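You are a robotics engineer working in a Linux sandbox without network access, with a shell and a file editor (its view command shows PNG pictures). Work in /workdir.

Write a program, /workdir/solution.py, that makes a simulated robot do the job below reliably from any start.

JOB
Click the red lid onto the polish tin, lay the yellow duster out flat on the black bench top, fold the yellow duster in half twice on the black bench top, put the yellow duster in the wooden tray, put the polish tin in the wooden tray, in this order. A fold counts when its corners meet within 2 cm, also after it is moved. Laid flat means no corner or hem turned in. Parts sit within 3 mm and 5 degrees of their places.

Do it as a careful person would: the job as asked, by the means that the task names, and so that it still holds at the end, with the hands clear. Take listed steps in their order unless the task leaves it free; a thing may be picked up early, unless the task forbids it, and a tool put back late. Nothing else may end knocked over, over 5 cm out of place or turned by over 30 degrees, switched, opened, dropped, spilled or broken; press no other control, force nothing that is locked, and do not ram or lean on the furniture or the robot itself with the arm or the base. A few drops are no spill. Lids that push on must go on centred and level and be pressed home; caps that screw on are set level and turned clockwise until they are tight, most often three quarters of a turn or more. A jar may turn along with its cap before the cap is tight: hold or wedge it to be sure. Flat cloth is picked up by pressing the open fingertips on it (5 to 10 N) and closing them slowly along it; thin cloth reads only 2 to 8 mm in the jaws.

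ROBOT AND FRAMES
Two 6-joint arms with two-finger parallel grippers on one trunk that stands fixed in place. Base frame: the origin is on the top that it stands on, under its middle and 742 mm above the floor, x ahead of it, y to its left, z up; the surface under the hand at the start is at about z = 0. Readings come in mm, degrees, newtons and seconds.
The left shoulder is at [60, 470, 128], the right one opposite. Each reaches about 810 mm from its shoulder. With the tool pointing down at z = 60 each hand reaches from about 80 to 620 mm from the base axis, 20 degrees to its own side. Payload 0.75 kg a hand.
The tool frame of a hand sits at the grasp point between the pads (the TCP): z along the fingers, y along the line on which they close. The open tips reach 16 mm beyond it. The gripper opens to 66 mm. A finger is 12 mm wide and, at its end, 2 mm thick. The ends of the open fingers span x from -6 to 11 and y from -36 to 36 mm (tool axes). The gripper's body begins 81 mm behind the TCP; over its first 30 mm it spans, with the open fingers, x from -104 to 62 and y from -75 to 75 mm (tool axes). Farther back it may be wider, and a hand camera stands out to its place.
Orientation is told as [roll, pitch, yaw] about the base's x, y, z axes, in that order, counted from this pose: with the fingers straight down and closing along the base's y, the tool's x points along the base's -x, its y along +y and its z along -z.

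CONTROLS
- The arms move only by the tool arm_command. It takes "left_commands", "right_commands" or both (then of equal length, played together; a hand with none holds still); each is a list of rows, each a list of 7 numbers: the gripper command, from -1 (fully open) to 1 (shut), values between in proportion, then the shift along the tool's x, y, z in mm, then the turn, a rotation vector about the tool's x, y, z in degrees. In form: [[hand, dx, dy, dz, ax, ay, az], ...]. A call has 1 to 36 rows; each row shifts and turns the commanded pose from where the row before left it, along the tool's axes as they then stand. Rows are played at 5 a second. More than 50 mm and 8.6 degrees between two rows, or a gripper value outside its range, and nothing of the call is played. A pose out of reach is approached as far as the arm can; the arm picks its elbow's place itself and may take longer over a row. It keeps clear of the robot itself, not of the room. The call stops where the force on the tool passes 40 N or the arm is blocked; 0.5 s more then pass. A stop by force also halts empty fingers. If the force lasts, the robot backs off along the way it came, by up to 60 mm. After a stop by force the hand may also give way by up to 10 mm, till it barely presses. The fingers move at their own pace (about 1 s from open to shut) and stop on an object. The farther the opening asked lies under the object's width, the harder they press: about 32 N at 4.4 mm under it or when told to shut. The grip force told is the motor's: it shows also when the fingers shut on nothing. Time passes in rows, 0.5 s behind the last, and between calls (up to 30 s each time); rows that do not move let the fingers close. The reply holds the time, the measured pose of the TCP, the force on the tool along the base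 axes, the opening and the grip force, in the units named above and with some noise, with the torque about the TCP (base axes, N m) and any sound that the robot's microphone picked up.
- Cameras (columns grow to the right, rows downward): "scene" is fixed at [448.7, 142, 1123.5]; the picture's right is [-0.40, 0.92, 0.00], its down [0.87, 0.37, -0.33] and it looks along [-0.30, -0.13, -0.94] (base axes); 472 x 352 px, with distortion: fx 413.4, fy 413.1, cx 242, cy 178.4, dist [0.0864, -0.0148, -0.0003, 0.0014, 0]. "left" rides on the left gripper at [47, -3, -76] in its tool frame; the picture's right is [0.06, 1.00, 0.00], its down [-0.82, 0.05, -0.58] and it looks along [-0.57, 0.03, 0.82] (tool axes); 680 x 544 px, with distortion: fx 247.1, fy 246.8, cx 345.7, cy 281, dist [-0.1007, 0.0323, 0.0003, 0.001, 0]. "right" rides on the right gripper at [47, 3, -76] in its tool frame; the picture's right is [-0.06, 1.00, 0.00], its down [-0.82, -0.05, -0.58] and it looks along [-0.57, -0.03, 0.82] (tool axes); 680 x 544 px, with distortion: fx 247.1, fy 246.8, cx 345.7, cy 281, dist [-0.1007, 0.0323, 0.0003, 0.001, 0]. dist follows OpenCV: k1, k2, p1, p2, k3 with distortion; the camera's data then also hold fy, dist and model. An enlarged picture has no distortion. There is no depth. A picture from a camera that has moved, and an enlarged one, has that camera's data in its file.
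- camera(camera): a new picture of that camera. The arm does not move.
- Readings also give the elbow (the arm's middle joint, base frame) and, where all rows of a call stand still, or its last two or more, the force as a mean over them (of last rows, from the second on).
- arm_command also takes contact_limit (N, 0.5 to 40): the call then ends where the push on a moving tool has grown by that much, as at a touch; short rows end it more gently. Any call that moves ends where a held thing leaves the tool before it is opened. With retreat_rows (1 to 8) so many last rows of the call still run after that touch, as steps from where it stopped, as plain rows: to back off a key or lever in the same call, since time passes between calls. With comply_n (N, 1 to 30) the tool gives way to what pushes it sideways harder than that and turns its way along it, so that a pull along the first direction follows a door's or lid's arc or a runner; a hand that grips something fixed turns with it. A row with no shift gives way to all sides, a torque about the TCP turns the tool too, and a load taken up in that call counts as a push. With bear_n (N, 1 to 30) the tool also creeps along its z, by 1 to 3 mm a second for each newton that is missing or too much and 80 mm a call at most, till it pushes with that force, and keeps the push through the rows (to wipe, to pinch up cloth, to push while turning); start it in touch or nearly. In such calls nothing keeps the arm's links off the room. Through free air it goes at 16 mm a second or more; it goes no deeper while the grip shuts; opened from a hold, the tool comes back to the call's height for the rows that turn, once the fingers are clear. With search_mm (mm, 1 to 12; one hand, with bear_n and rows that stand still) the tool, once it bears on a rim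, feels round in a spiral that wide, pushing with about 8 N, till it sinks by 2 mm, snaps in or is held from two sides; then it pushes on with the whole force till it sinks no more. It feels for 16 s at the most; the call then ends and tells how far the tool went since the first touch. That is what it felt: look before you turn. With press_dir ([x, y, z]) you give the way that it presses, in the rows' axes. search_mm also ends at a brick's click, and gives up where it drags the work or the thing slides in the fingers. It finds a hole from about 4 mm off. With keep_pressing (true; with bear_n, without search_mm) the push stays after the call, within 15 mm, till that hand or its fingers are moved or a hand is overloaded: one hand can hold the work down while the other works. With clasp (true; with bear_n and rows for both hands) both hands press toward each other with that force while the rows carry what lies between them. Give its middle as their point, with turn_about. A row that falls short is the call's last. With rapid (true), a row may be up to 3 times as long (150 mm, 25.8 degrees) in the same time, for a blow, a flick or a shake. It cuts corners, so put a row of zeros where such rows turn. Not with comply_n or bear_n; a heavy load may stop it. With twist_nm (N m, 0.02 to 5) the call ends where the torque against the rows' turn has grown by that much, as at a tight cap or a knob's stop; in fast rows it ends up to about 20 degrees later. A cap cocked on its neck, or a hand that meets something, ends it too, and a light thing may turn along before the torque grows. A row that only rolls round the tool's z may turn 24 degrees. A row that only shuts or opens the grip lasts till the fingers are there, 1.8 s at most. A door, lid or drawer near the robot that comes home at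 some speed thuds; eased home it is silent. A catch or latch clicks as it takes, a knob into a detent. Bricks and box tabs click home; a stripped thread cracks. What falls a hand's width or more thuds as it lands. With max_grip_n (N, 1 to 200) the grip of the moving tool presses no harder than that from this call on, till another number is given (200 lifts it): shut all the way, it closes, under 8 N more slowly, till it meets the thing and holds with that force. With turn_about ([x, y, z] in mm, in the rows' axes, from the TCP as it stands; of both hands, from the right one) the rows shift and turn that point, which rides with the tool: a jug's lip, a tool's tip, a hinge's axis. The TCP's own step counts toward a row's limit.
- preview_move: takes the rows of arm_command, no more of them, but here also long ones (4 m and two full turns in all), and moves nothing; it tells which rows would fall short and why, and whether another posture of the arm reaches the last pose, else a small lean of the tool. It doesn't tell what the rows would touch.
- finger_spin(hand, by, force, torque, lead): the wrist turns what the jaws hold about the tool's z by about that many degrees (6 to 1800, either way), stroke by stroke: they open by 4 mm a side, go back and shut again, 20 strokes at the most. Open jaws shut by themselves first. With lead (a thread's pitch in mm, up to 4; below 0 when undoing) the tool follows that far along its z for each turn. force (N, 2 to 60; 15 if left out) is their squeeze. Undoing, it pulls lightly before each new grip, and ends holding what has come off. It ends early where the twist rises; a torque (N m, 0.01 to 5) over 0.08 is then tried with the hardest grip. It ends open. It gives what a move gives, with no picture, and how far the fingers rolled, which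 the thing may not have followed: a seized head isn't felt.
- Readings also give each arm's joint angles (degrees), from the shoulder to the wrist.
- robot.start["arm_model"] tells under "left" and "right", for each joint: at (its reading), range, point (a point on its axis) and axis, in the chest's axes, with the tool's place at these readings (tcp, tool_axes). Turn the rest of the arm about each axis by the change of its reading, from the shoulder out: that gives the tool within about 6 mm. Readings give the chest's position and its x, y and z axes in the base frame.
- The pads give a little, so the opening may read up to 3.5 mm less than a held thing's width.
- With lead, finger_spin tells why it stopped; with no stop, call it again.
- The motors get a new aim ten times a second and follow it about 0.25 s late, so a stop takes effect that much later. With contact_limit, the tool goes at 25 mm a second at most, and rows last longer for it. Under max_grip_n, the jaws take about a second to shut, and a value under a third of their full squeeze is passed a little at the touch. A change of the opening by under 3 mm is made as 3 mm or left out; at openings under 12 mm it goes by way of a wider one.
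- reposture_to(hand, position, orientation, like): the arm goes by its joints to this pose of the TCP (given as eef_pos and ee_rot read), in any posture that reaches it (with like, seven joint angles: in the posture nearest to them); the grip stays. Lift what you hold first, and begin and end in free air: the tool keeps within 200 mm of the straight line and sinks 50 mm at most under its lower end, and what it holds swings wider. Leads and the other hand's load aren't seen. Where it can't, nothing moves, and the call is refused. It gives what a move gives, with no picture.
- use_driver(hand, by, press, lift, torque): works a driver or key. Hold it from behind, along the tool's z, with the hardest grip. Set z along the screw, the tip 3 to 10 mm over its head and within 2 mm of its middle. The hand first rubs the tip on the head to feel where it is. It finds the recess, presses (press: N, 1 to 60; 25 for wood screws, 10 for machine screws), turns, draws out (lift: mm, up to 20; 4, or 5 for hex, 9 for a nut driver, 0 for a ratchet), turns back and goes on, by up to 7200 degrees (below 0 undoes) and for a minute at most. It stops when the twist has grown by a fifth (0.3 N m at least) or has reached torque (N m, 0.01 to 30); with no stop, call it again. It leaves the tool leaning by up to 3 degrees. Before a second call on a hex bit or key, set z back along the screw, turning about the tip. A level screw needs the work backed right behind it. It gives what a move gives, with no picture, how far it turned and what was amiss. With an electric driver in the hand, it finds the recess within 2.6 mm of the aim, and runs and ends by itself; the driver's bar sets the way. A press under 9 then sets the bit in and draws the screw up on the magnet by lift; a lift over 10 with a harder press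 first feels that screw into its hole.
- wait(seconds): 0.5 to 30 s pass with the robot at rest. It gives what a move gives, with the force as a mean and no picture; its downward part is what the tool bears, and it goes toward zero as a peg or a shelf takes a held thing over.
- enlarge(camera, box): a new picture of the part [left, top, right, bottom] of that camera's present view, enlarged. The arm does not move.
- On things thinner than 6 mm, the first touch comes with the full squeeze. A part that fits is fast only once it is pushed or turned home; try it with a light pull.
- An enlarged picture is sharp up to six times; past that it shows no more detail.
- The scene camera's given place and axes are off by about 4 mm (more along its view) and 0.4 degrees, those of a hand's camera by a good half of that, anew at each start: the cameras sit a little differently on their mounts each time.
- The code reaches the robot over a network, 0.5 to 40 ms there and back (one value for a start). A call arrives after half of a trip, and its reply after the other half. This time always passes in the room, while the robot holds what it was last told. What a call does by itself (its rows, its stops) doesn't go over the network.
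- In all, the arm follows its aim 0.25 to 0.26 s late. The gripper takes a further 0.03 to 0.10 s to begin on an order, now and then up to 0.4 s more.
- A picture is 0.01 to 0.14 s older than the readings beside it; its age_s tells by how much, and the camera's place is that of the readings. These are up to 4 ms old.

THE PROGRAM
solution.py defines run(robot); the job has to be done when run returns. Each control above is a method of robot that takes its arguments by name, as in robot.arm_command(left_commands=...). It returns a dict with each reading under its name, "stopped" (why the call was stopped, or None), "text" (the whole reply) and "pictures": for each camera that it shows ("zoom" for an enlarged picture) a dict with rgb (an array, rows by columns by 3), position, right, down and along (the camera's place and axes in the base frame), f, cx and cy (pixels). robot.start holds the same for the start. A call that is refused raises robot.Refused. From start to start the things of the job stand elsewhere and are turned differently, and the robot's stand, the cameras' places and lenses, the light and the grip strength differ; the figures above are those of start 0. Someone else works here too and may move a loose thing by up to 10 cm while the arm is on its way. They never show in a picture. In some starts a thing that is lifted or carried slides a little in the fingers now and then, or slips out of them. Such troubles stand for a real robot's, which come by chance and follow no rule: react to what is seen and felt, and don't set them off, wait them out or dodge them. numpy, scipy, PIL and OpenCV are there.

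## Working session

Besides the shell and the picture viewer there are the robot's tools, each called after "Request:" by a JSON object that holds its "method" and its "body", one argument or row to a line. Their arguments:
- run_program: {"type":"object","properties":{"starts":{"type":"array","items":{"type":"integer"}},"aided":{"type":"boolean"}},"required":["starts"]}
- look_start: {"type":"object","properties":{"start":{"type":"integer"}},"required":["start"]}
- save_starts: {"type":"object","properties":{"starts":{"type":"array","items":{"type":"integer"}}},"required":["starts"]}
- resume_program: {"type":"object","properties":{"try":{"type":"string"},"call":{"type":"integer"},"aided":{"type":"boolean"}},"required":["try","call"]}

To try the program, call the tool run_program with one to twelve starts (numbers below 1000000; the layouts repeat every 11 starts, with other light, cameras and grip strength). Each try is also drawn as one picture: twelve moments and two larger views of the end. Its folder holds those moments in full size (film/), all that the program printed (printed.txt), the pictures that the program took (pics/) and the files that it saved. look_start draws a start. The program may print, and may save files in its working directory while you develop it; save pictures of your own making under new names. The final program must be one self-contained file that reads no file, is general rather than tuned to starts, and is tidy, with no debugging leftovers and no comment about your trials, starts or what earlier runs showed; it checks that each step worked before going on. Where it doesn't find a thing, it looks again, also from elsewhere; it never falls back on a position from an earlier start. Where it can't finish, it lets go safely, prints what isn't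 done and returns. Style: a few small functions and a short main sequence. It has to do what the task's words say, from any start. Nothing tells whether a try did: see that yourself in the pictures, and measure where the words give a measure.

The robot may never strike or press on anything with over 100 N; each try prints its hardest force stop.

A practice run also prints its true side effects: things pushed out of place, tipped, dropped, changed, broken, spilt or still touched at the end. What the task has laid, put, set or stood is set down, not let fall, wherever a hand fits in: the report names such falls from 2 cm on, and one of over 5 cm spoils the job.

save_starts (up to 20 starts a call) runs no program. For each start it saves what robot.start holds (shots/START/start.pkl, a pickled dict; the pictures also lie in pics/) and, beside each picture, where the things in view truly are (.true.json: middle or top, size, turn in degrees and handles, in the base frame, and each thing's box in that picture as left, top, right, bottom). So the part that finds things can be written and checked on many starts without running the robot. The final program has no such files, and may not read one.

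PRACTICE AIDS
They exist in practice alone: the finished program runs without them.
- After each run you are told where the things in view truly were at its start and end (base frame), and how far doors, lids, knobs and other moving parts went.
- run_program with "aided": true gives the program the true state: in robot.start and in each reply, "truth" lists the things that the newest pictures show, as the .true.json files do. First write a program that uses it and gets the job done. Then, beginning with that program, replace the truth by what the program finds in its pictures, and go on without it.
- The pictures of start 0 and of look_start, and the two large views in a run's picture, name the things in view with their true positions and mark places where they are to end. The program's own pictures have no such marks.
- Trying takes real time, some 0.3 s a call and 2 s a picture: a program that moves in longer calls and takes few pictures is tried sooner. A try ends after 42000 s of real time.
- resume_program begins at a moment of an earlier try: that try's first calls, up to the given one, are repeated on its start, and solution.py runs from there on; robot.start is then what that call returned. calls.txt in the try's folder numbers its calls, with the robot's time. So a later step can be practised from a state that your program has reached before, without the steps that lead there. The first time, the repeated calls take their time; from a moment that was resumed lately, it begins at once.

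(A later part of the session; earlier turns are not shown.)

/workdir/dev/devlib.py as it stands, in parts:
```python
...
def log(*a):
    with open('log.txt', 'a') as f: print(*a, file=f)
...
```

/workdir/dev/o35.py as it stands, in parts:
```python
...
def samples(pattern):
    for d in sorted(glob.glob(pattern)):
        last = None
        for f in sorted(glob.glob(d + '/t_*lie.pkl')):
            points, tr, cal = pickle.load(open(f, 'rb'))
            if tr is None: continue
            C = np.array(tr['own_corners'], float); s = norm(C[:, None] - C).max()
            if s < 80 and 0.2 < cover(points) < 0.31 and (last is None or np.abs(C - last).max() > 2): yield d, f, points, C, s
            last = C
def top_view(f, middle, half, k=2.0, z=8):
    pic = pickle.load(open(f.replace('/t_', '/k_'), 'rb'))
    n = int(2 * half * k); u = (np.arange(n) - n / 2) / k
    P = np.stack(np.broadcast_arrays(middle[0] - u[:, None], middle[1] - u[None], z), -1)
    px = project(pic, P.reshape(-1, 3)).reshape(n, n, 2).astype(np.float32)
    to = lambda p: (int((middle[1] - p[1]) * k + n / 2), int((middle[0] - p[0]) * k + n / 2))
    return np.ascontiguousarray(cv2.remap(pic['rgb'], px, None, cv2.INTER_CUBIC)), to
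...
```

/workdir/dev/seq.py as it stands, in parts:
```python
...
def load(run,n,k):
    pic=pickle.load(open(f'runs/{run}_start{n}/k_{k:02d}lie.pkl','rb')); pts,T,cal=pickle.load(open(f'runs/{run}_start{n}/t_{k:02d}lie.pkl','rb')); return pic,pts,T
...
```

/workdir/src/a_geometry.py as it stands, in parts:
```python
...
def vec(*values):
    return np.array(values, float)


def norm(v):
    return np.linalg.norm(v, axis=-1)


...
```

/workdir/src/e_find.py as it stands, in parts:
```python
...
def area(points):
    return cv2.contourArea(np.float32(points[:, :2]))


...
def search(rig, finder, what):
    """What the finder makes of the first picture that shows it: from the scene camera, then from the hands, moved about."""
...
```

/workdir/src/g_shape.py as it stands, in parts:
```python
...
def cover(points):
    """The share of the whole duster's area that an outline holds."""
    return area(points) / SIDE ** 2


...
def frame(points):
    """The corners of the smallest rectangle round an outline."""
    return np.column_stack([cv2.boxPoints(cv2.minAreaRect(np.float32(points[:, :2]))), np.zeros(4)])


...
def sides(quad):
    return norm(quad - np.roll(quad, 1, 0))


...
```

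View /tmp/m.png

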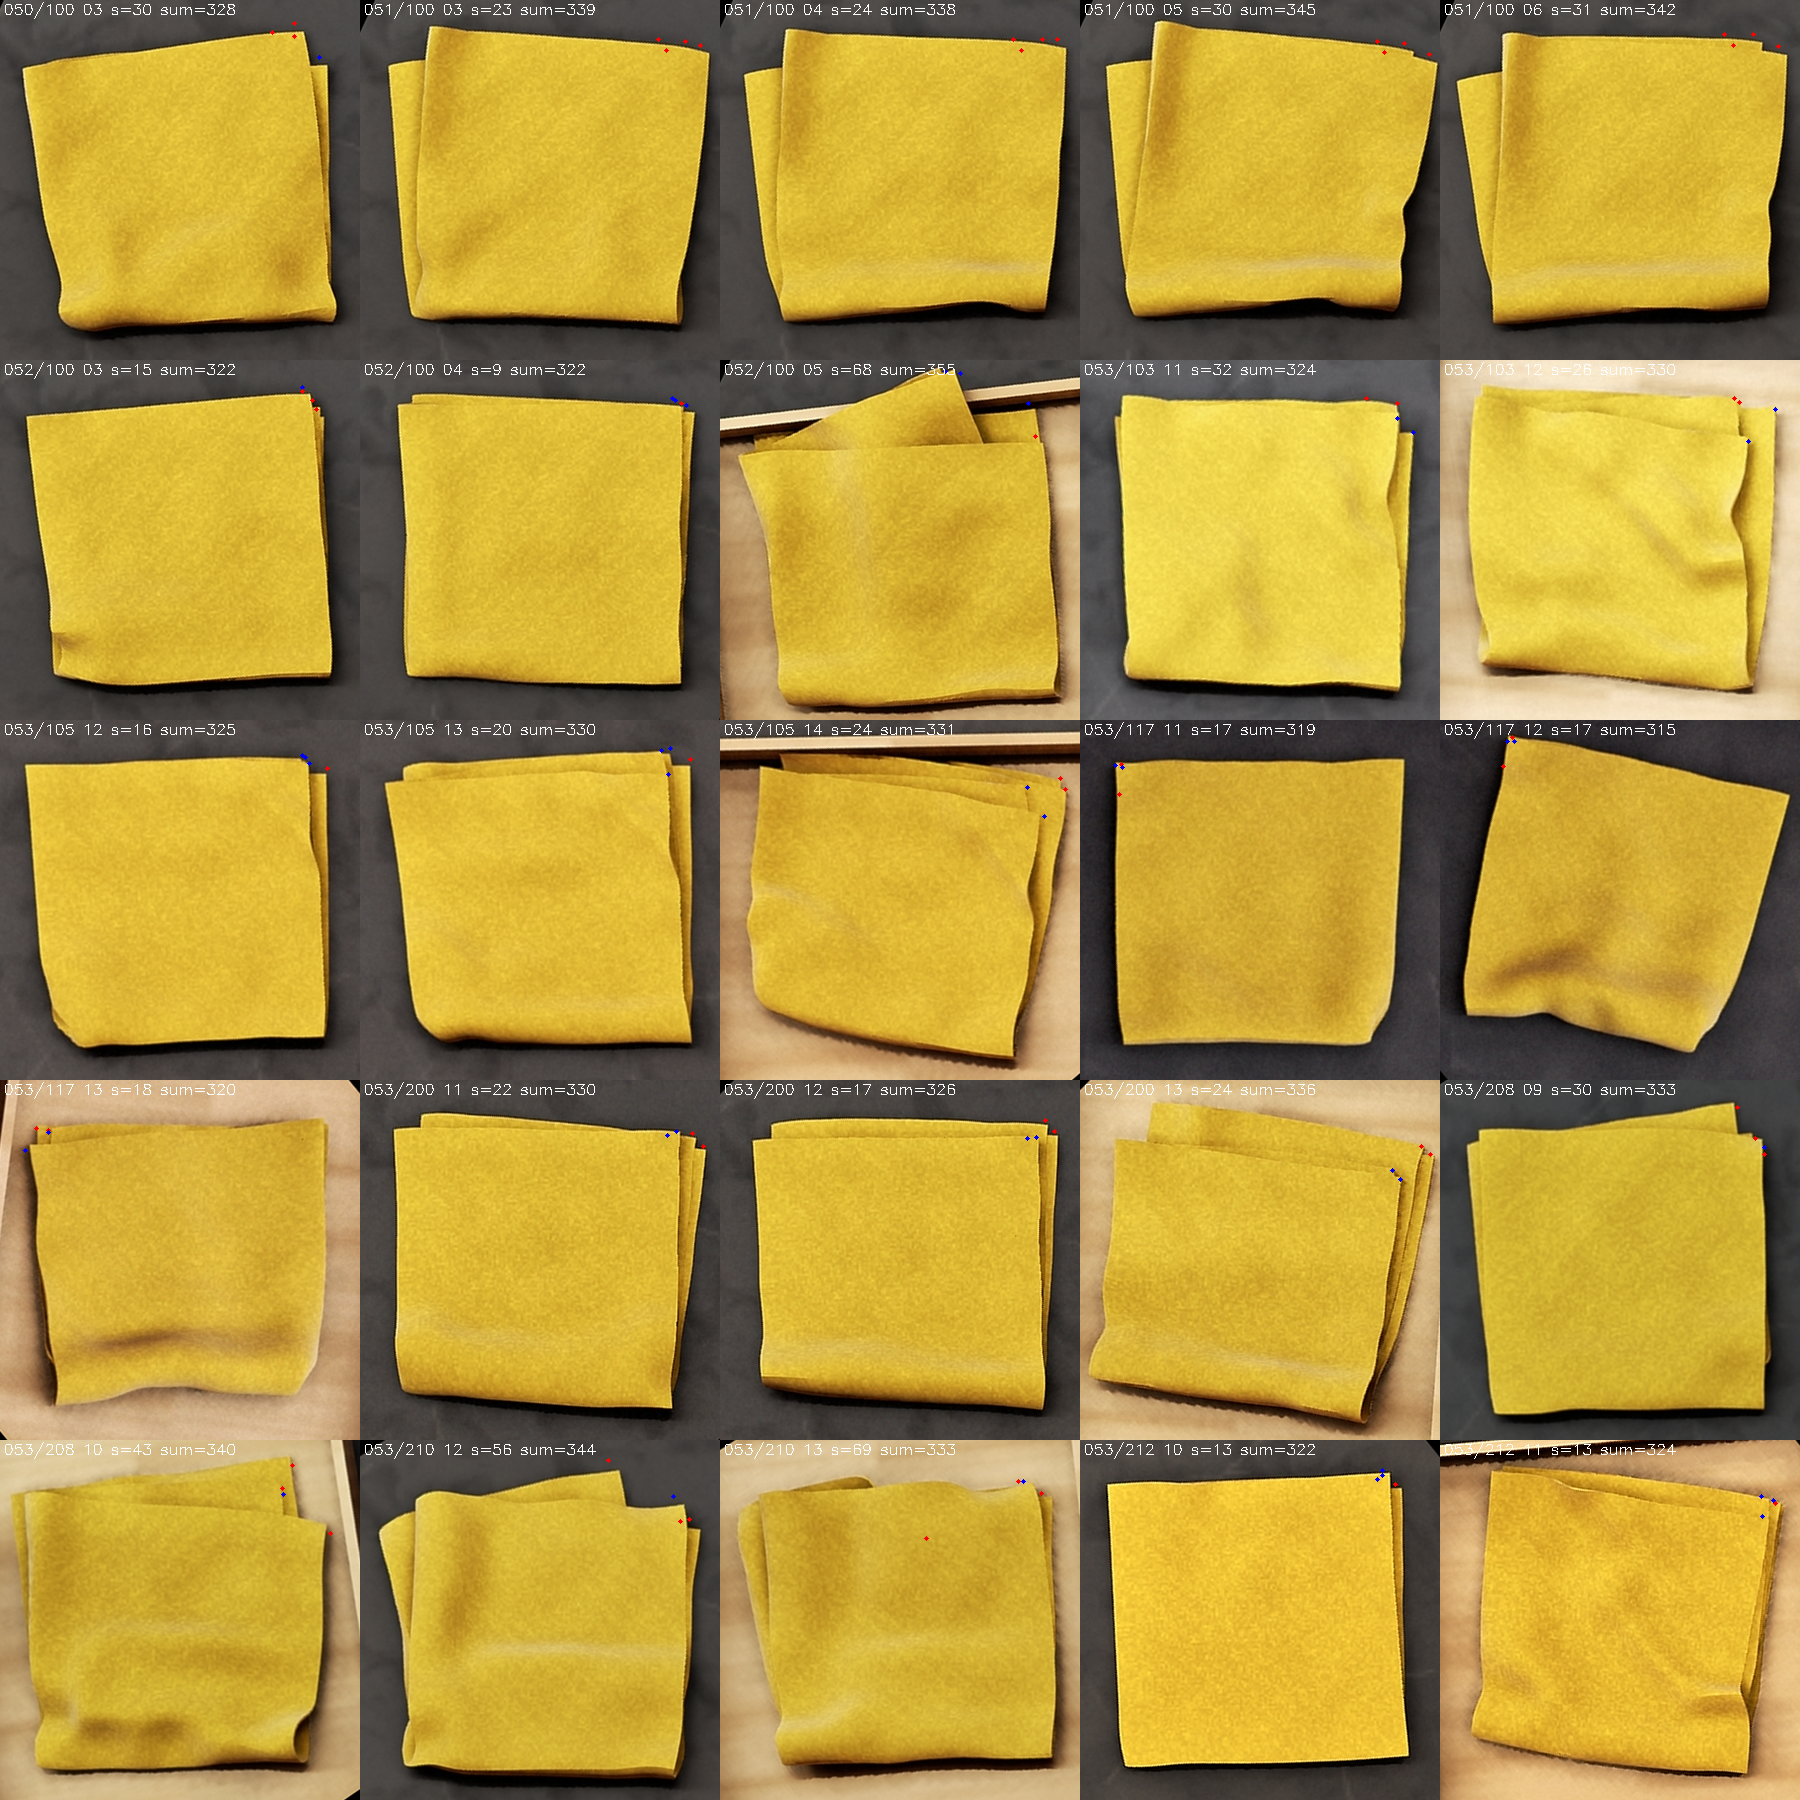

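```bash
cd /workdir; cat > dev/o36.py <<'E'
import sys,re,glob,numpy as np,ast
np.set_printoptions(precision=0,suppress=True,linewidth=200)
def f(v): return '('+' '.join(f'{x:4.0f}' for x in v)+')'
def modes(P):  # tf bf bn tn ; u ahead, v toward the open side
    half=(P[2]+P[3]-P[0]-P[1])/2; inner=(P[1]+P[2]-P[0]-P[3])/2; rest=(P[0]+P[2]-P[1]-P[3])/2
    return np.r_[half[:2],inner[:2],rest[:2]]
A2,AC,A1=[],[],[]
for run in sys.argv[1:]:
  for d in sorted(glob.glob(f'runs/{run}_start*'),key=lambda d:int(d.split('start')[1])):
    L=open(d+'/log.txt').read().split('\n'); st=int(d.split('start')[1]); s=1 if st%11==7 else -1
    mode=flat=strip=last=H=None; w=''
    for l in L:
        if m:=re.search(r'^> (fold_once|fold_again|hoist|tow|steer|square_up|sheet|draw_out|fetch|bring_over|put_in_tray|move_tin)',l): mode=m[1]
        if 'pinch t=' in l: w=re.findall(r'w=([\d.]+)',l)[::-s]
        if m:=re.search(r'duster (LIE \d+|hang).*?(\[\[.*\]\])',l):
            C=np.array(ast.literal_eval(m[2]),float); C[:,1]*=s; lie='LIE' in m[1]
            if mode in (None,'sheet','draw_out','fetch','bring_over'):
                if lie: flat=C
                continue
            if flat is None: continue
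            if mode=='fold_once':
                if lie: strip=C; far=np.argsort(flat[:,1])[:2]; near=np.argsort(flat[:,1])[2:]; A=[far[flat[far,0].argmin()],far[flat[far,0].argmax()],near[flat[near,0].argmax()],near[flat[near,0].argmin()]]
                if lie:
                    P=C[A]; rear=[0,1] if P[0,0]<P[2,0] else [3,2]; front=[3,2] if rear==[0,1] else [0,1]; order=[A[i] for i in rear+front[::-1]]
                    S=C[order]; F1=np.r_[(S[0]-S[1])[:2],(S[3]-S[2])[:2]]; A1.append(F1)
                continue
            if strip is None: continue
            P=C[order]
            if not lie: H=P; continue
            D=np.linalg.norm(P[:,None]-P,axis=2).max()
            if mode=='fold_again' and D<80:
                M=modes(P); Mh=modes(np.c_[-H[:,2],H[:,1]]); last=M
                print(run,st,'F1 top-bot rear',f(F1[:2]),'front',f(F1[2:]),'| F2 w',w,'hang z',f(H[:,2]),'half',f(Mh[:2]),'| lie half',f(M[:2]),'inner',f(M[2:4]),'rest',f(M[4:]),'spread',round(D))
                if D<36: A2.append(M)
            elif mode=='put_in_tray' and D<80 and last is not None and int(run)>=50:
                M=modes(P); print('            carry w',w,'half',f(M[:2]),'inner',f(M[2:4]),'rest',f(M[4:]),'spread',round(D),'change',f(M-last)); last=M
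print('F1',np.median(A1,0),np.std(A1,0)); print('F2 median',np.median(A2,0),'sd',np.std(A2,0),len(A2))
E
python3 dev/o36.py 043 044 048 049 050 051 052 053
```

```text
043 100 F1 top-bot rear (   2    5) front (   6   10) | F2 w ['2.9', '3.9'] hang z (  25   26   18   38) half (  -2   -1) | lie half (  14   15) inner (   8  -15) rest (   6  -14) spread 32
043 100 F1 top-bot rear (   2    5) front (   6   10) | F2 w ['2.9', '3.9'] hang z (  25   26   18   38) half (  -2   -1) | lie half (  14   15) inner (   8  -15) rest (   6  -14) spread 32
043 101 F1 top-bot rear (  10    4) front (  -2   13) | F2 w ['2.4', '3.1'] hang z (  30   22   27   27) half (  -1   -8) | lie half (   4    1) inner (   1   -9) rest (  -1   -6) spread 15
043 102 F1 top-bot rear (   2   -2) front (   2   16) | F2 w ['2.8', '4.7'] hang z (  32   25   26   36) half (  -2   -4) | lie half (   2   -2) inner (   8  -14) rest (   0   -8) spread 24
043 103 F1 top-bot rear (  17   -8) front (  -1   10) | F2 w ['3.6', '3.4'] hang z (  51   27   22   27) half (  14  -26) | lie half (  18  -20) inner (  16   -7) rest ( -14   -3) spread 45
043 103 F1 top-bot rear (  17   -8) front (  -1   10) | F2 w ['3.6', '3.4'] hang z (  51   27   22   27) half (  14  -26) | lie half (  18  -20) inner (  16   -7) rest ( -14   -3) spread 45
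043 105 F1 top-bot rear (   1    7) front ( -10    4) | F2 w ['3.3', '4.0'] hang z (  27   25   25   31) half (  -2  -10) | lie half (   2   -6) inner (   2   -6) rest (  -4    4) spread 13
043 106 F1 top-bot rear (  -1   11) front (  -7    6) | F2 w ['3.0', '4.3'] hang z (  24   28   21   29) half (   1   -0) | lie half (  16    6) inner (   4   -6) rest (   0    8) spread 22
043 107 F1 top-bot rear (  -1    1) front (  -1    5) | F2 w ['3.1', '3.7'] hang z (  27   22   24   28) half (  -2    0) | lie half (   8   -2) inner (   1   -4) rest (  -1   -2) spread 18
043 108 F1 top-bot rear (   0   21) front (  -5    6) | F2 w ['3.5', '3.5'] hang z (  26   22   23   29) half (  -2   -8) | lie half (   2   -4) inner (   6   -8) rest (  -6   10) spread 22
043 109 F1 top-bot rear (  -3    8) front (   4   10) | F2 w ['2.8', '3.2'] hang z (  23   20   21   29) half (  -4   -0) | lie half (   6    3) inner (   2  -10) rest (  -4    6) spread 17
043 110 F1 top-bot rear (   2   -1) front (  -4    7) | F2 w ['3.5', '4.4'] hang z (  25   20   21   42) half (  -9    4) | lie half (  -3    6) inner (  11  -12) rest (   8  -10) spread 30
043 110 F1 top-bot rear (   2   -1) front (  -4    7) | F2 w ['3.5', '4.4'] hang z (  25   20   21   42) half (  -9    4) | lie half (  -3    6) inner (  11  -12) rest (   8  -10) spread 30
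043 117 F1 top-bot rear (  -5   11) front (  -2    7) | F2 w ['1.9', '3.4'] hang z (  21   21   22   24) half (  -2  -10) | lie half (   3   -5) inner (   7   -6) rest (  -3    6) spread 16
044 100 F1 top-bot rear ( -11  -44) front ( -14   13) | F2 w ['2.2', '2.4'] hang z (  12   22   19   54) half ( -20   12) | lie half ( -14   20) inner (  14   -0) rest (  20  -28) spread 58
044 100 F1 top-bot rear ( -11  -44) front ( -14   13) | F2 w ['2.2', '2.4'] hang z (  12   22   19   54) half ( -20   12) | lie half ( -14   20) inner (  14   -0) rest (  20  -28) spread 58
044 103 F1 top-bot rear (   3   12) front (   5   18) | F2 w ['3.4', '3.6'] hang z (  11    5   38   39) half ( -30   -6) | lie half ( -28   22) inner (   0  -12) rest (  -2   -2) spread 44
044 103 F1 top-bot rear (   3   12) front (   5   18) | F2 w ['3.4', '3.6'] hang z (  11    5   38   39) half ( -30   -6) | lie half ( -28   22) inner (   0  -12) rest (  -2   -2) spread 44
044 104 F1 top-bot rear (  10   -1) front (  22   30) | F2 w ['2.0', '3.8'] hang z (  34    6   44   43) half ( -24  -22) | lie half ( -26  -26) inner (   4  -18) rest ( -16   -8) spread 53
044 104 F1 top-bot rear (  10   -1) front (  22   30) | F2 w ['2.0', '3.8'] hang z (  34    6   44   43) half ( -24  -22) | lie half ( -26  -26) inner (   4  -18) rest ( -16   -8) spread 53
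044 105 F1 top-bot rear (  -2    2) front (   3  -13) | F2 w ['2.0', '3.3'] hang z (  28   38   25   28) half (   6   -3) | lie half (  12    0) inner (   1    1) rest (   2    4) spread 15
044 107 F1 top-bot rear ( -11  -30) front ( -11    9) | F2 w ['2.7', '2.7'] hang z (  10   25   23   41) half ( -14   14) | lie half (  -1   20) inner (   6   10) rest (  13  -22) spread 45
044 108 F1 top-bot rear ( -10  -16) front ( -10  -16) | F2 w ['3.2', '2.7'] hang z (  26   30   25   28) half (   2   -5) | lie half (   4   11) inner (  -2   24) rest (   4    4) spread 37
044 109 F1 top-bot rear (   3  -14) front (   3  -42) | F2 w ['4.8', '2.8'] hang z (   2   12   45   37) half ( -34   18) | lie half ( -22   31) inner (  -2   44) rest (  -2   10) spread 78
044 109 F1 top-bot rear (   3  -14) front (   3  -42) | F2 w ['4.8', '2.8'] hang z (   2   12   45   37) half ( -34   18) | lie half ( -22   31) inner (  -2   44) rest (  -2   10) spread 78
044 110 F1 top-bot rear (  -6    2) front ( -26    2) | F2 w ['3.6', '4.3'] hang z (  26   23   22   56) half ( -14   -4) | lie half ( -14    4) inner (  16   -6) rest (  14    0) spread 34
048 100 F1 top-bot rear (   4    7) front (   6    9) | F2 w ['2.9', '3.2'] hang z (  25   17   19   21) half (   1   -2) | lie half (   4    8) inner (   4  -10) rest (  -2   -2) spread 18
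048 100 F1 top-bot rear (   4    7) front (   6    9) | F2 w ['4.2'] hang z (   7    7    6   13) half (  -2  -11) | lie half (  14   -1) inner (   2   -6) rest (   2   -8) spread 18
048 100 F1 top-bot rear (   4    7) front (   6    9) | F2 w ['3.5'] hang z (  23   25   21   22) half (   2    0) | lie half (  15    0) inner (   3   -4) rest (  -4   -4) spread 20
048 100 F1 top-bot rear (   4    7) front (   6    9) | F2 w ['4.3'] hang z (  13   16    7   19) half (   2  -16) | lie half (  16  -19) inner (   4   -1) rest (  -4   -1) spread 28
049 200 F1 top-bot rear (  -2   10) front (   0    7) | F2 w ['3.2', '3.8'] hang z (  22   22   18   24) half (   1   -3) | lie half (   5   -1) inner (   3   -7) rest (  -2    4) spread 12
049 200 F1 top-bot rear (  22  -16) front (   3   11) | F2 w ['3.2', '3.2'] hang z (  40   18   22   26) half (   5   -2) | lie half (   4  -14) inner (   8   -4) rest (  -6   -0) spread 22
049 201 F1 top-bot rear (  19   -5) front (  14   12) | F2 w ['7.8', '3.1'] hang z (  49   22   26   25) half (  10  -12) | lie half (  12  -23) inner (  10  -13) rest ( -13    0) spread 43
049 203 F1 top-bot rear (   1   15) front (  -7    5) | F2 w ['3.6', '3.6'] hang z (  37   19   25   33) half (  -1    3) | lie half (   2   -1) inner (   9  -11) rest (  -5   11) spread 26
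049 204 F1 top-bot rear (  10    8) front (  24   20) | F2 w ['3.7', '3.6'] hang z (  44   26   36   29) half (   2  -12) | lie half (   6  -12) inner (   1  -18) rest ( -18   -6) spread 33
049 206 F1 top-bot rear (  -2    6) front (   3    8) | F2 w ['3.8', '3.5'] hang z (  19   21   21   25) half (  -3  -10) | lie half (   6   -5) inner (  -2   -3) rest (  -0   -1) spread 19
049 207 F1 top-bot rear (   1    8) front (  -3   16) | F2 w ['3.2', '3.1'] hang z (  38   18   20   50) half (  -7    2) | lie half (  -2   -0) inner (  22  -22) rest (   2   -0) spread 34
049 208 F1 top-bot rear (  -1    7) front (  -1    1) | F2 w ['3.5', '3.2'] hang z (  26   19   19   24) half (   1   -3) | lie half (   5   -4) inner (   2   -1) rest (  -3    7) spread 15
049 208 F1 top-bot rear (   1   -1) front (  11    7) | F2 w ['2.3', '4.1'] hang z (  28   12   38   39) half ( -18   -0) | lie half ( -12   -7) inner (  10  -14) rest ( -10    7) spread 30
049 208 F1 top-bot rear (   1   -1) front (  11    7) | F2 w ['2.3', '4.1'] hang z (  28   12   38   39) half ( -18   -0) | lie half ( -12   -7) inner (  10  -14) rest ( -10    7) spread 30
049 209 F1 top-bot rear (  -1    4) front (  -8    5) | F2 w ['4.3', '4.3'] hang z (  31   28   23   45) half (  -4    4) | lie half (  -3    1) inner (   8   -5) rest (   5    2) spread 17
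049 210 F1 top-bot rear (   3   -5) front (   5   12) | F2 w ['3.5', '3.0'] hang z (  27   19   24   25) half (  -2   12) | lie half (   8   10) inner (   4   -5) rest (  -6   -1) spread 18
049 212 F1 top-bot rear (   4    6) front (   8   17) | F2 w ['3.8', '3.5'] hang z (  37   21   23   33) half (   1  -14) | lie half (   4  -14) inner (  10  -14) rest (  -4   -2) spread 32
050 100 F1 top-bot rear (   9   16) front (   8   14) | F2 w ['2.9', '2.4'] hang z (  35   23   25   26) half (   4  -20) | lie half (  10  -13) inner (   4  -13) rest (  -8    1) spread 30
051 100 F1 top-bot rear (   2    1) front (   7    7) | F2 w ['3.1', '3.8'] hang z (  28   23   25   29) half (  -2   16) | lie half (   1   17) inner (   4   -6) rest (  -2   -2) spread 23
051 100 F1 top-bot rear (   2    1) front (   7    7) | F2 w ['0.0', '9.5'] hang z (  28   23   25   29) half (  -2   16) | lie half (   3   18) inner (   3   -6) rest (  -3   -2) spread 24
051 100 F1 top-bot rear (   2    1) front (   7    7) | F2 w ['1.5', '6.0'] hang z (  28   23   25   29) half (  -2   16) | lie half (  -1   20) inner (   6   -9) rest (   0   -5) spread 30
051 100 F1 top-bot rear (   2    1) front (   7    7) | F2 w ['1.8', '8.3'] hang z (  28   23   25   29) half (  -2   16) | lie half (  -0   20) inner (   6  -10) rest (   0   -4) spread 31
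052 100 F1 top-bot rear (   3    2) front (   8    4) | F2 w ['2.0', '3.5'] hang z (  27   22   21   22) half (   3   -4) | lie half (   8   -7) inner (   2   -1) rest (  -4    1) spread 15
052 100 F1 top-bot rear (   3    2) front (   8    4) | F2 w ['3.6', '3.6'] hang z (  26   36   36   38) half (  -6   -2) | lie half (   3   -6) inner (  -1    2) rest (   0   -0) spread 9
052 100 F1 top-bot rear (   3    2) front (   8    4) | F2 w ['5.0', '10.5'] hang z (  31   22   21   55) half ( -12    0) | lie half ( -10    6) inner (  26  -44) rest (   8    2) spread 68
053 103 F1 top-bot rear (   4    0) front (  -7    1) | F2 w ['3.4', '3.4'] hang z (  33   14   18   32) half (  -2    0) | lie half (   2    4) inner (  14  -13) rest (  -6   13) spread 32
            carry w ['4.8', '3.9'] half (  -8   -9) inner (  14  -14) rest (  10    6) spread 26 change ( -10  -13    0   -1   16   -7)
            carry w ['4.8', '3.9'] half (  -8   -9) inner (  14  -14) rest (  10    6) spread 26 change (   0    0    0    0    0    0)
053 105 F1 top-bot rear (   2    7) front (  -3    4) | F2 w ['2.3', '5.0'] hang z (  31   25   23   29) half (   2   -2) | lie half (   2   -6) inner (   5   -8) rest (  -1    4) spread 16
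            carry w ['5.0', '9.2'] half (  -4   -8) inner (  10   -8) rest (   4    4) spread 20 change (  -6   -2    4    0    4   -0)
            carry w ['3.6', '3.6'] half ( -10  -15) inner (   5   -3) rest (  11   -6) spread 24 change (  -6   -6   -4    4    8  -10)
            carry w ['3.6', '3.6'] half ( -10  -15) inner (   5   -3) rest (  11   -6) spread 24 change (   0    0    0    0    0    0)
053 117 F1 top-bot rear (   4    4) front (   5    6) | F2 w ['2.2', '3.7'] hang z (  25   20   22   26) half (  -2   -0) | lie half (   7    0) inner (   8   -2) rest (  -9   -2) spread 17
            carry w ['0.0', '4.2'] half (   6   -2) inner (   8   -4) rest (  -8    0) spread 17 change (  -1   -2    0   -2    1    2)
            carry w ['3.6', '3.7'] half (  -6    3) inner (   6   -3) rest (   4  -10) spread 18 change ( -12    4   -2    2   12  -10)
            carry w ['3.6', '3.7'] half (  -6    3) inner (   6   -3) rest (   4  -10) spread 18 change (   0    0    0    0    0    0)
053 200 F1 top-bot rear (  -1    2) front (   3    6) | F2 w ['3.2', '3.0'] hang z (  19   16   20   22) half (  -4  -10) | lie half (   4  -14) inner (   2   -6) rest (  -4    0) spread 22
            carry w ['4.8', '9.2'] half (  -6  -10) inner (   2   -5) rest (  -4    0) spread 17 change ( -10    4    0    0    1   -0)
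            carry w ['4.0', '4.8'] half ( -14  -16) inner (   4   -4) rest (   0    0) spread 24 change (  -7   -6    2    0    4    0)
            carry w ['4.0', '4.8'] half ( -14  -16) inner (   4   -4) rest (   0    0) spread 24 change (   0    0    0    0    0    0)
053 208 F1 top-bot rear (   5    1) front (  -1    2) | F2 w ['3.8', '3.5'] hang z (  22    5   35   32) half ( -20   10) | lie half ( -16   10) inner (   6   -5) rest ( -10    5) spread 30
            carry w ['4.1', '4.1'] half ( -20   11) inner (  18  -10) rest (   4  -16) spread 43 change (  -5    1   11   -5   15  -21)
            carry w ['4.1', '4.1'] half ( -20   11) inner (  18  -10) rest (   4  -16) spread 43 change (   0    0    0    0    0    0)
053 210 F1 top-bot rear (   4    0) front (   4    0) | F2 w ['2.8', '3.0'] hang z (  33    1   35   28) half ( -14   10) | lie half ( -10   20) inner (  10  -16) rest ( -24   24) spread 56
            carry w ['4.2', '3.5'] half (  12   34) inner ( -20  -20) rest (  12   30) spread 69 change (  22   13  -30   -5   36    6)
            carry w ['4.2', '3.5'] half (  12   34) inner ( -20  -20) rest (  12   30) spread 69 change (   0    0    0    0    0    0)
053 212 F1 top-bot rear (  -1    5) front (   4    8) | F2 w ['3.5', '4.8'] hang z (  25   20   23   22) half (   0   -4) | lie half (   3   -5) inner (   0   -5) rest (  -5    2) spread 13
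            carry w ['4.2', '4.2'] half (  -2   -7) inner (   6   -1) rest (   4    0) spread 13 change (  -6   -2    6    4   10   -2)
            carry w ['4.2', '4.2'] half (  -2   -7) inner (   6   -1) rest (   4    0) spread 13 change (   0    0    0    0    0    0)
F1 [ 0.  1. -1.  8.] [11. 15. 11. 12.]
F2 median [ 4. -1.  4. -6. -3. -0.] sd [ 7. 10.  5.  5.  6.  6.] 43
```

```bash
cd /workdir; cat > /tmp/f1.py <<'E'
import sys; sys.path.insert(0,'dev')
from o35 import *
rows=[]
for d,f,points,C,s in samples('runs/0[45][0-9]*'):
    if int(d[5:8])<43: continue
    F=np.sort(sides(frame(points))[:2]); hull=cv2.contourArea(cv2.convexHull(np.float32(points[:,:2])))
    sxy=norm(C[:,None,:2]-C[:,:2]).max()
    rows.append((F.sum(),F[0],F[1],cover(points),hull/area(points),F.prod()/area(points),s,sxy,d[5:8],d[14:],f[-9:-7],C[:,2].min()))
for r in sorted(rows): print('%.1f  %.1f %.1f cover %.3f hull %.3f box %.3f  spread %2.0f xy %2.0f %s/%s/%s z%d'%r, '' if r[6]<=20 else '   <<' if r[6]<=25 else '   <<<<')
E
python3 /tmp/f1.py | head -90
```

```text
301.6  142.4 159.3 cover 0.204 hull 1.066 box 1.129  spread 77 xy 77 043/105/17 z1    <<<<
303.6  149.3 154.3 cover 0.218 hull 1.044 box 1.074  spread 51 xy 51 049/203/13 z7    <<<<
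305.9  149.8 156.1 cover 0.220 hull 1.038 box 1.078  spread 21 xy 21 048/100/07 z7    <<
308.0  151.5 156.5 cover 0.219 hull 1.048 box 1.097  spread 42 xy 19 049/206/14 z7    <<<<
311.6  153.1 158.5 cover 0.221 hull 1.027 box 1.113  spread 38 xy 38 049/204/29 z7    <<<<
312.0  151.3 160.7 cover 0.222 hull 1.025 box 1.112  spread 47 xy 47 049/207/15 z7    <<<<
312.1  145.8 166.3 cover 0.216 hull 1.041 box 1.137  spread 77 xy 77 043/110/19 z1    <<<<
312.8  151.0 161.9 cover 0.235 hull 1.022 box 1.057  spread 28 xy 26 049/209/19 z7    <<<<
314.4  156.0 158.4 cover 0.238 hull 1.026 box 1.054  spread 40 xy 40 049/204/28 z7    <<<<
314.6  156.0 158.6 cover 0.231 hull 1.031 box 1.087  spread 43 xy 43 049/201/23 z7    <<<<
314.9  152.7 162.2 cover 0.227 hull 1.064 box 1.107  spread 27 xy 26 049/212/10 z7    <<<<
315.4  156.4 159.0 cover 0.228 hull 1.029 box 1.106  spread 17 xy 17 053/117/12 z1 
317.2  158.0 159.2 cover 0.246 hull 1.017 box 1.035  spread 17 xy 17 047/100/03 z3 
318.2  157.8 160.4 cover 0.247 hull 1.015 box 1.038  spread 18 xy 18 047/100/04 z3 
318.4  158.8 159.6 cover 0.246 hull 1.017 box 1.045  spread 16 xy 16 043/117/22 z1 
318.4  157.5 160.9 cover 0.250 hull 1.013 box 1.029  spread 18 xy 11 043/107/15 z1 
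318.8  158.7 160.0 cover 0.250 hull 1.015 box 1.029  spread 18 xy 11 043/107/14 z1 
318.8  158.1 160.7 cover 0.243 hull 1.017 box 1.062  spread 17 xy 17 053/117/11 z1 
319.0  158.1 160.9 cover 0.246 hull 1.018 box 1.048  spread 19 xy  9 049/206/12 z1 
319.1  159.3 159.9 cover 0.222 hull 1.046 box 1.164  spread 29 xy 28 049/212/11 z7    <<<<
319.6  157.0 162.6 cover 0.244 hull 1.024 box 1.063  spread 18 xy 18 048/100/04 z1 
319.7  158.8 160.9 cover 0.251 hull 1.011 box 1.030  spread 11 xy 11 046/100/03 z2 
319.7  159.4 160.2 cover 0.252 hull 1.012 box 1.028  spread 11 xy 11 046/100/04 z2 
320.0  153.5 166.4 cover 0.233 hull 1.041 box 1.112  spread 18 xy 17 053/117/13 z7 
320.6  159.8 160.8 cover 0.237 hull 1.052 box 1.100  spread 28 xy 28 048/100/06 z7    <<<<
321.0  158.1 162.9 cover 0.250 hull 1.015 box 1.047  spread 13 xy 13 044/105/27 z1 
321.2  160.0 161.2 cover 0.251 hull 1.011 box 1.042  spread 18 xy 17 043/109/12 z1 
321.2  159.4 161.8 cover 0.253 hull 1.017 box 1.035  spread 22 xy 22 043/106/31 z1    <<
321.4  159.5 161.9 cover 0.252 hull 1.017 box 1.040  spread 21 xy 21 043/106/32 z1    <<
321.7  157.5 164.2 cover 0.248 hull 1.016 box 1.058  spread  9 xy  9 052/100/04 z1 
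321.7  158.6 163.1 cover 0.255 hull 1.013 box 1.030  spread 13 xy 11 053/212/10 z1 
321.9  159.2 162.7 cover 0.246 hull 1.022 box 1.067  spread 16 xy 16 043/117/23 z1 
322.0  157.8 164.2 cover 0.240 hull 1.045 box 1.096  spread 23 xy 22 049/209/18 z7    <<
322.1  157.4 164.7 cover 0.245 hull 1.015 box 1.072  spread 15 xy 14 052/100/03 z3 
322.2  149.4 172.7 cover 0.210 hull 1.074 box 1.250  spread 29 xy 17 047/100/05 z7    <<<<
322.3  161.1 161.3 cover 0.254 hull 1.013 box 1.037  spread 17 xy 17 043/109/11 z1 
322.9  160.5 162.3 cover 0.253 hull 1.014 box 1.043  spread 12 xy 12 049/200/11 z1 
323.3  160.7 162.6 cover 0.245 hull 1.023 box 1.082  spread 22 xy 22 043/108/16 z1    <<
323.6  159.5 164.1 cover 0.254 hull 1.016 box 1.045  spread 15 xy 14 049/208/10 z1 
323.9  160.4 163.5 cover 0.250 hull 1.016 box 1.063  spread 13 xy 11 053/212/11 z7 
324.0  160.4 163.5 cover 0.246 hull 1.021 box 1.082  spread 21 xy 21 043/108/17 z-3    <<
324.1  159.2 164.9 cover 0.247 hull 1.025 box 1.080  spread 32 xy 32 053/103/11 z1    <<<<
324.2  162.0 162.2 cover 0.247 hull 1.028 box 1.081  spread 20 xy 20 048/100/05 z1 
324.4  161.7 162.7 cover 0.257 hull 1.017 box 1.037  spread 17 xy 13 049/209/17 z1 
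324.6  158.1 166.5 cover 0.253 hull 1.009 box 1.055  spread 16 xy 16 053/105/12 z1 
324.6  158.8 165.8 cover 0.255 hull 1.011 box 1.046  spread 13 xy 13 043/105/12 z1 
324.6  160.2 164.4 cover 0.249 hull 1.015 box 1.074  spread 32 xy 29 044/110/23 z7    <<<<
324.8  161.9 162.8 cover 0.255 hull 1.022 box 1.048  spread 33 xy 32 049/204/27 z1    <<<<
324.8  158.7 166.1 cover 0.253 hull 1.014 box 1.056  spread 18 xy 17 044/105/28 z7 
324.8  158.6 166.2 cover 0.252 hull 1.019 box 1.061  spread 15 xy 15 044/105/26 z1 
325.1  158.4 166.7 cover 0.256 hull 1.011 box 1.046  spread 13 xy 13 043/105/13 z1 
326.0  157.5 168.5 cover 0.251 hull 1.012 box 1.072  spread 17 xy 16 053/200/12 z1 
326.2  158.6 167.6 cover 0.249 hull 1.011 box 1.084  spread 22 xy 22 049/200/26 z1    <<
326.4  161.7 164.7 cover 0.247 hull 1.041 box 1.093  spread 13 xy 13 043/101/18 z5 
327.0  158.8 168.2 cover 0.259 hull 1.006 box 1.046  spread 19 xy 18 043/101/19 z10 
327.3  161.7 165.7 cover 0.256 hull 1.013 box 1.060  spread 32 xy 31 049/212/09 z2    <<<<
327.4  162.5 164.9 cover 0.236 hull 1.072 box 1.150  spread 61 xy 61 049/203/12 z7    <<<<
327.5  159.3 168.2 cover 0.256 hull 1.017 box 1.062  spread 18 xy 18 049/210/11 z1 
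327.5  160.5 167.0 cover 0.234 hull 1.049 box 1.163  spread 54 xy 54 049/207/14 z7    <<<<
328.1  160.6 167.5 cover 0.246 hull 1.024 box 1.109  spread 30 xy 30 050/100/03 z1    <<<<
328.2  162.1 166.1 cover 0.259 hull 1.011 box 1.055  spread 26 xy 26 049/203/11 z1    <<<<
328.6  158.9 169.7 cover 0.254 hull 1.014 box 1.075  spread 18 xy 18 048/100/03 z1 
328.9  160.4 168.4 cover 0.260 hull 1.008 box 1.055  spread 21 xy 21 043/109/13 z7    <<
329.3  163.7 165.6 cover 0.249 hull 1.033 box 1.102  spread 15 xy 15 043/101/17 z4 
329.6  148.2 181.4 cover 0.233 hull 1.041 box 1.173  spread 79 xy 79 043/110/20 z1    <<<<
329.8  164.7 165.1 cover 0.258 hull 1.018 box 1.068  spread 25 xy 25 046/100/05 z7    <<
330.1  157.1 173.1 cover 0.256 hull 1.013 box 1.078  spread 22 xy 21 053/200/11 z1    <<
330.2  161.4 168.7 cover 0.253 hull 1.015 box 1.092  spread 20 xy 17 053/105/13 z1 
330.2  161.6 168.6 cover 0.255 hull 1.035 box 1.085  spread 34 xy 34 049/207/13 z1    <<<<
330.3  162.0 168.3 cover 0.257 hull 1.014 box 1.077  spread 26 xy 25 053/103/12 z8    <<<<
330.4  164.2 166.2 cover 0.258 hull 1.024 box 1.074  spread 24 xy 22 043/102/22 z2    <<
330.8  164.4 166.4 cover 0.241 hull 1.074 box 1.150  spread 51 xy 51 049/201/22 z7    <<<<
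330.8  162.2 168.6 cover 0.241 hull 1.028 box 1.150  spread 79 xy 76 044/103/21 z1    <<<<
331.3  160.1 171.2 cover 0.252 hull 1.014 box 1.105  spread 24 xy 23 053/105/14 z7    <<
331.4  164.0 167.4 cover 0.259 hull 1.023 box 1.074  spread 24 xy 23 043/102/21 z2    <<
331.5  164.4 167.1 cover 0.226 hull 1.065 box 1.230  spread 21 xy 21 043/117/24 z7    <<
331.6  157.1 174.4 cover 0.263 hull 1.011 box 1.056  spread 25 xy 19 043/107/16 z7    <<<<
331.8  163.3 168.5 cover 0.248 hull 1.033 box 1.123  spread 42 xy 41 044/107/29 z7    <<<<
331.8  159.1 172.7 cover 0.250 hull 1.036 box 1.115  spread 23 xy 22 043/105/14 z7    <<
332.2  164.3 167.9 cover 0.240 hull 1.047 box 1.168  spread 24 xy 23 043/102/23 z10    <<
332.2  158.6 173.6 cover 0.262 hull 1.017 box 1.066  spread 24 xy 24 043/106/33 z7    <<
332.3  165.6 166.7 cover 0.244 hull 1.041 box 1.145  spread 46 xy 44 044/107/28 z1    <<<<
332.4  163.4 169.0 cover 0.256 hull 1.028 box 1.092  spread 33 xy 31 044/110/22 z1    <<<<
332.6  165.1 167.5 cover 0.244 hull 1.072 box 1.152  spread 32 xy 26 049/206/13 z7    <<<<
332.8  162.4 170.5 cover 0.257 hull 1.027 box 1.092  spread 30 xy 30 053/208/09 z1    <<<<
333.2  158.8 174.4 cover 0.250 hull 1.035 box 1.124  spread 69 xy 69 053/210/13 z7    <<<<
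334.5  166.0 168.5 cover 0.244 hull 1.050 box 1.162  spread 45 xy 44 044/107/27 z1    <<<<
334.5  163.6 170.9 cover 0.261 hull 1.022 box 1.085  spread 34 xy 31 044/110/21 z1    <<<<
335.1  165.6 169.5 cover 0.259 hull 1.020 box 1.100  spread 47 xy 44 044/100/24 z1    <<<<
335.1  154.8 180.3 cover 0.245 hull 1.044 box 1.156  spread 33 xy 32 043/108/18 z7    <<<<
```

```bash
cd /workdir; cat > dev/o37.py <<'E'
import sys; sys.path.insert(0,'dev')
from o35 import *
tiles=[]
for a in sys.argv[1:]:
    run,st,ns=a.split('/')
    for n in ns.split(','):
        f=f'runs/{run}_start{st}/t_{int(n):02d}lie.pkl'; points,tr,cal=pickle.load(open(f,'rb')); s=1 if int(st)%11==7 else -1
        im,to=top_view(f,vec(245,170*s,0),215,1.04,3)
        if tr:
            for k,c in enumerate(tr['own_corners']): cv2.circle(im,to(c),3,(255,0,0),-1); cv2.putText(im,f'{k}z{c[2]:.0f}',to(c),0,0.45,(0,255,255),1)
        cv2.putText(im,f"{a.rsplit('/',1)[0]} {n} cover={cover(points):.3f}",(3,14),0,0.5,(255,255,255),1); tiles.append(im)
tiles += [0 * tiles[0]] * (-len(tiles) % 4)
cv2.imwrite('/tmp/m.png', np.vstack([np.hstack(tiles[i:i + 4]) for i in range(0, len(tiles), 4)])[..., ::-1])
E
grep -n "LIE" runs/053_start110/log.txt | cut -c1-50 | tail -8;  grep -n "LIE" runs/053_start203/log.txt | cut -c1-50 | tail -11; python3 dev/o37.py 053/110/7,8,9,10,11,12,13,14 053/203/7,8,9,10,11,12,13,14
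```

```text
23:   duster LIE 6 t=215 cover=0.687 sides=[262.5 
27:   duster LIE 7 t=256 cover=0.854 sides=[272.6 
31:   duster LIE 8 t=294 cover=0.770 sides=[248.9 
33:   duster LIE 9 t=312 cover=0.984 sides=[284.4 
38:   duster LIE 10 t=345 cover=0.814 sides=[301.4
40:   duster LIE 11 t=362 cover=0.994 sides=[302.1
45:   duster LIE 12 t=407 cover=0.814 sides=[297.5
47:   duster LIE 13 t=425 cover=0.998 sides=[301.7
22:   duster LIE 6 t=177 cover=0.826 sides=[275.8 
26:   duster LIE 7 t=209 cover=0.836 sides=[302.2 
28:   duster LIE 8 t=226 cover=0.981 sides=[309.2 
33:   duster LIE 9 t=264 cover=0.754 sides=[289.5 
35:   duster LIE 10 t=282 cover=0.887 sides=[300.3
39:   duster LIE 11 t=320 cover=0.691 sides=[220. 
41:   duster LIE 12 t=338 cover=0.992 sides=[262.1
46:   duster LIE 13 t=370 cover=0.839 sides=[304.7
48:   duster LIE 14 t=388 cover=1.005 sides=[308.3
54:   duster LIE 15 t=424 cover=0.503 sides=[314.7
63:   duster LIE 16 t=479 cover=0.436 sides=[281.1Traceback (most recent call last):
  File "/workdir/dev/o37.py", line 7, in <module>
    f=f'runs/{run}_start{st}/t_{int(n):02d}lie.pkl'; points,tr,cal=pickle.load(open(f,'rb')); s=1 if int(st)%11==7 else -1
                                                                               ~~~~^^^^^^^^
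FileNotFoundError: [Errno 2] No such file or directory: 'runs/053_start110/t_14lie.pkl'
```

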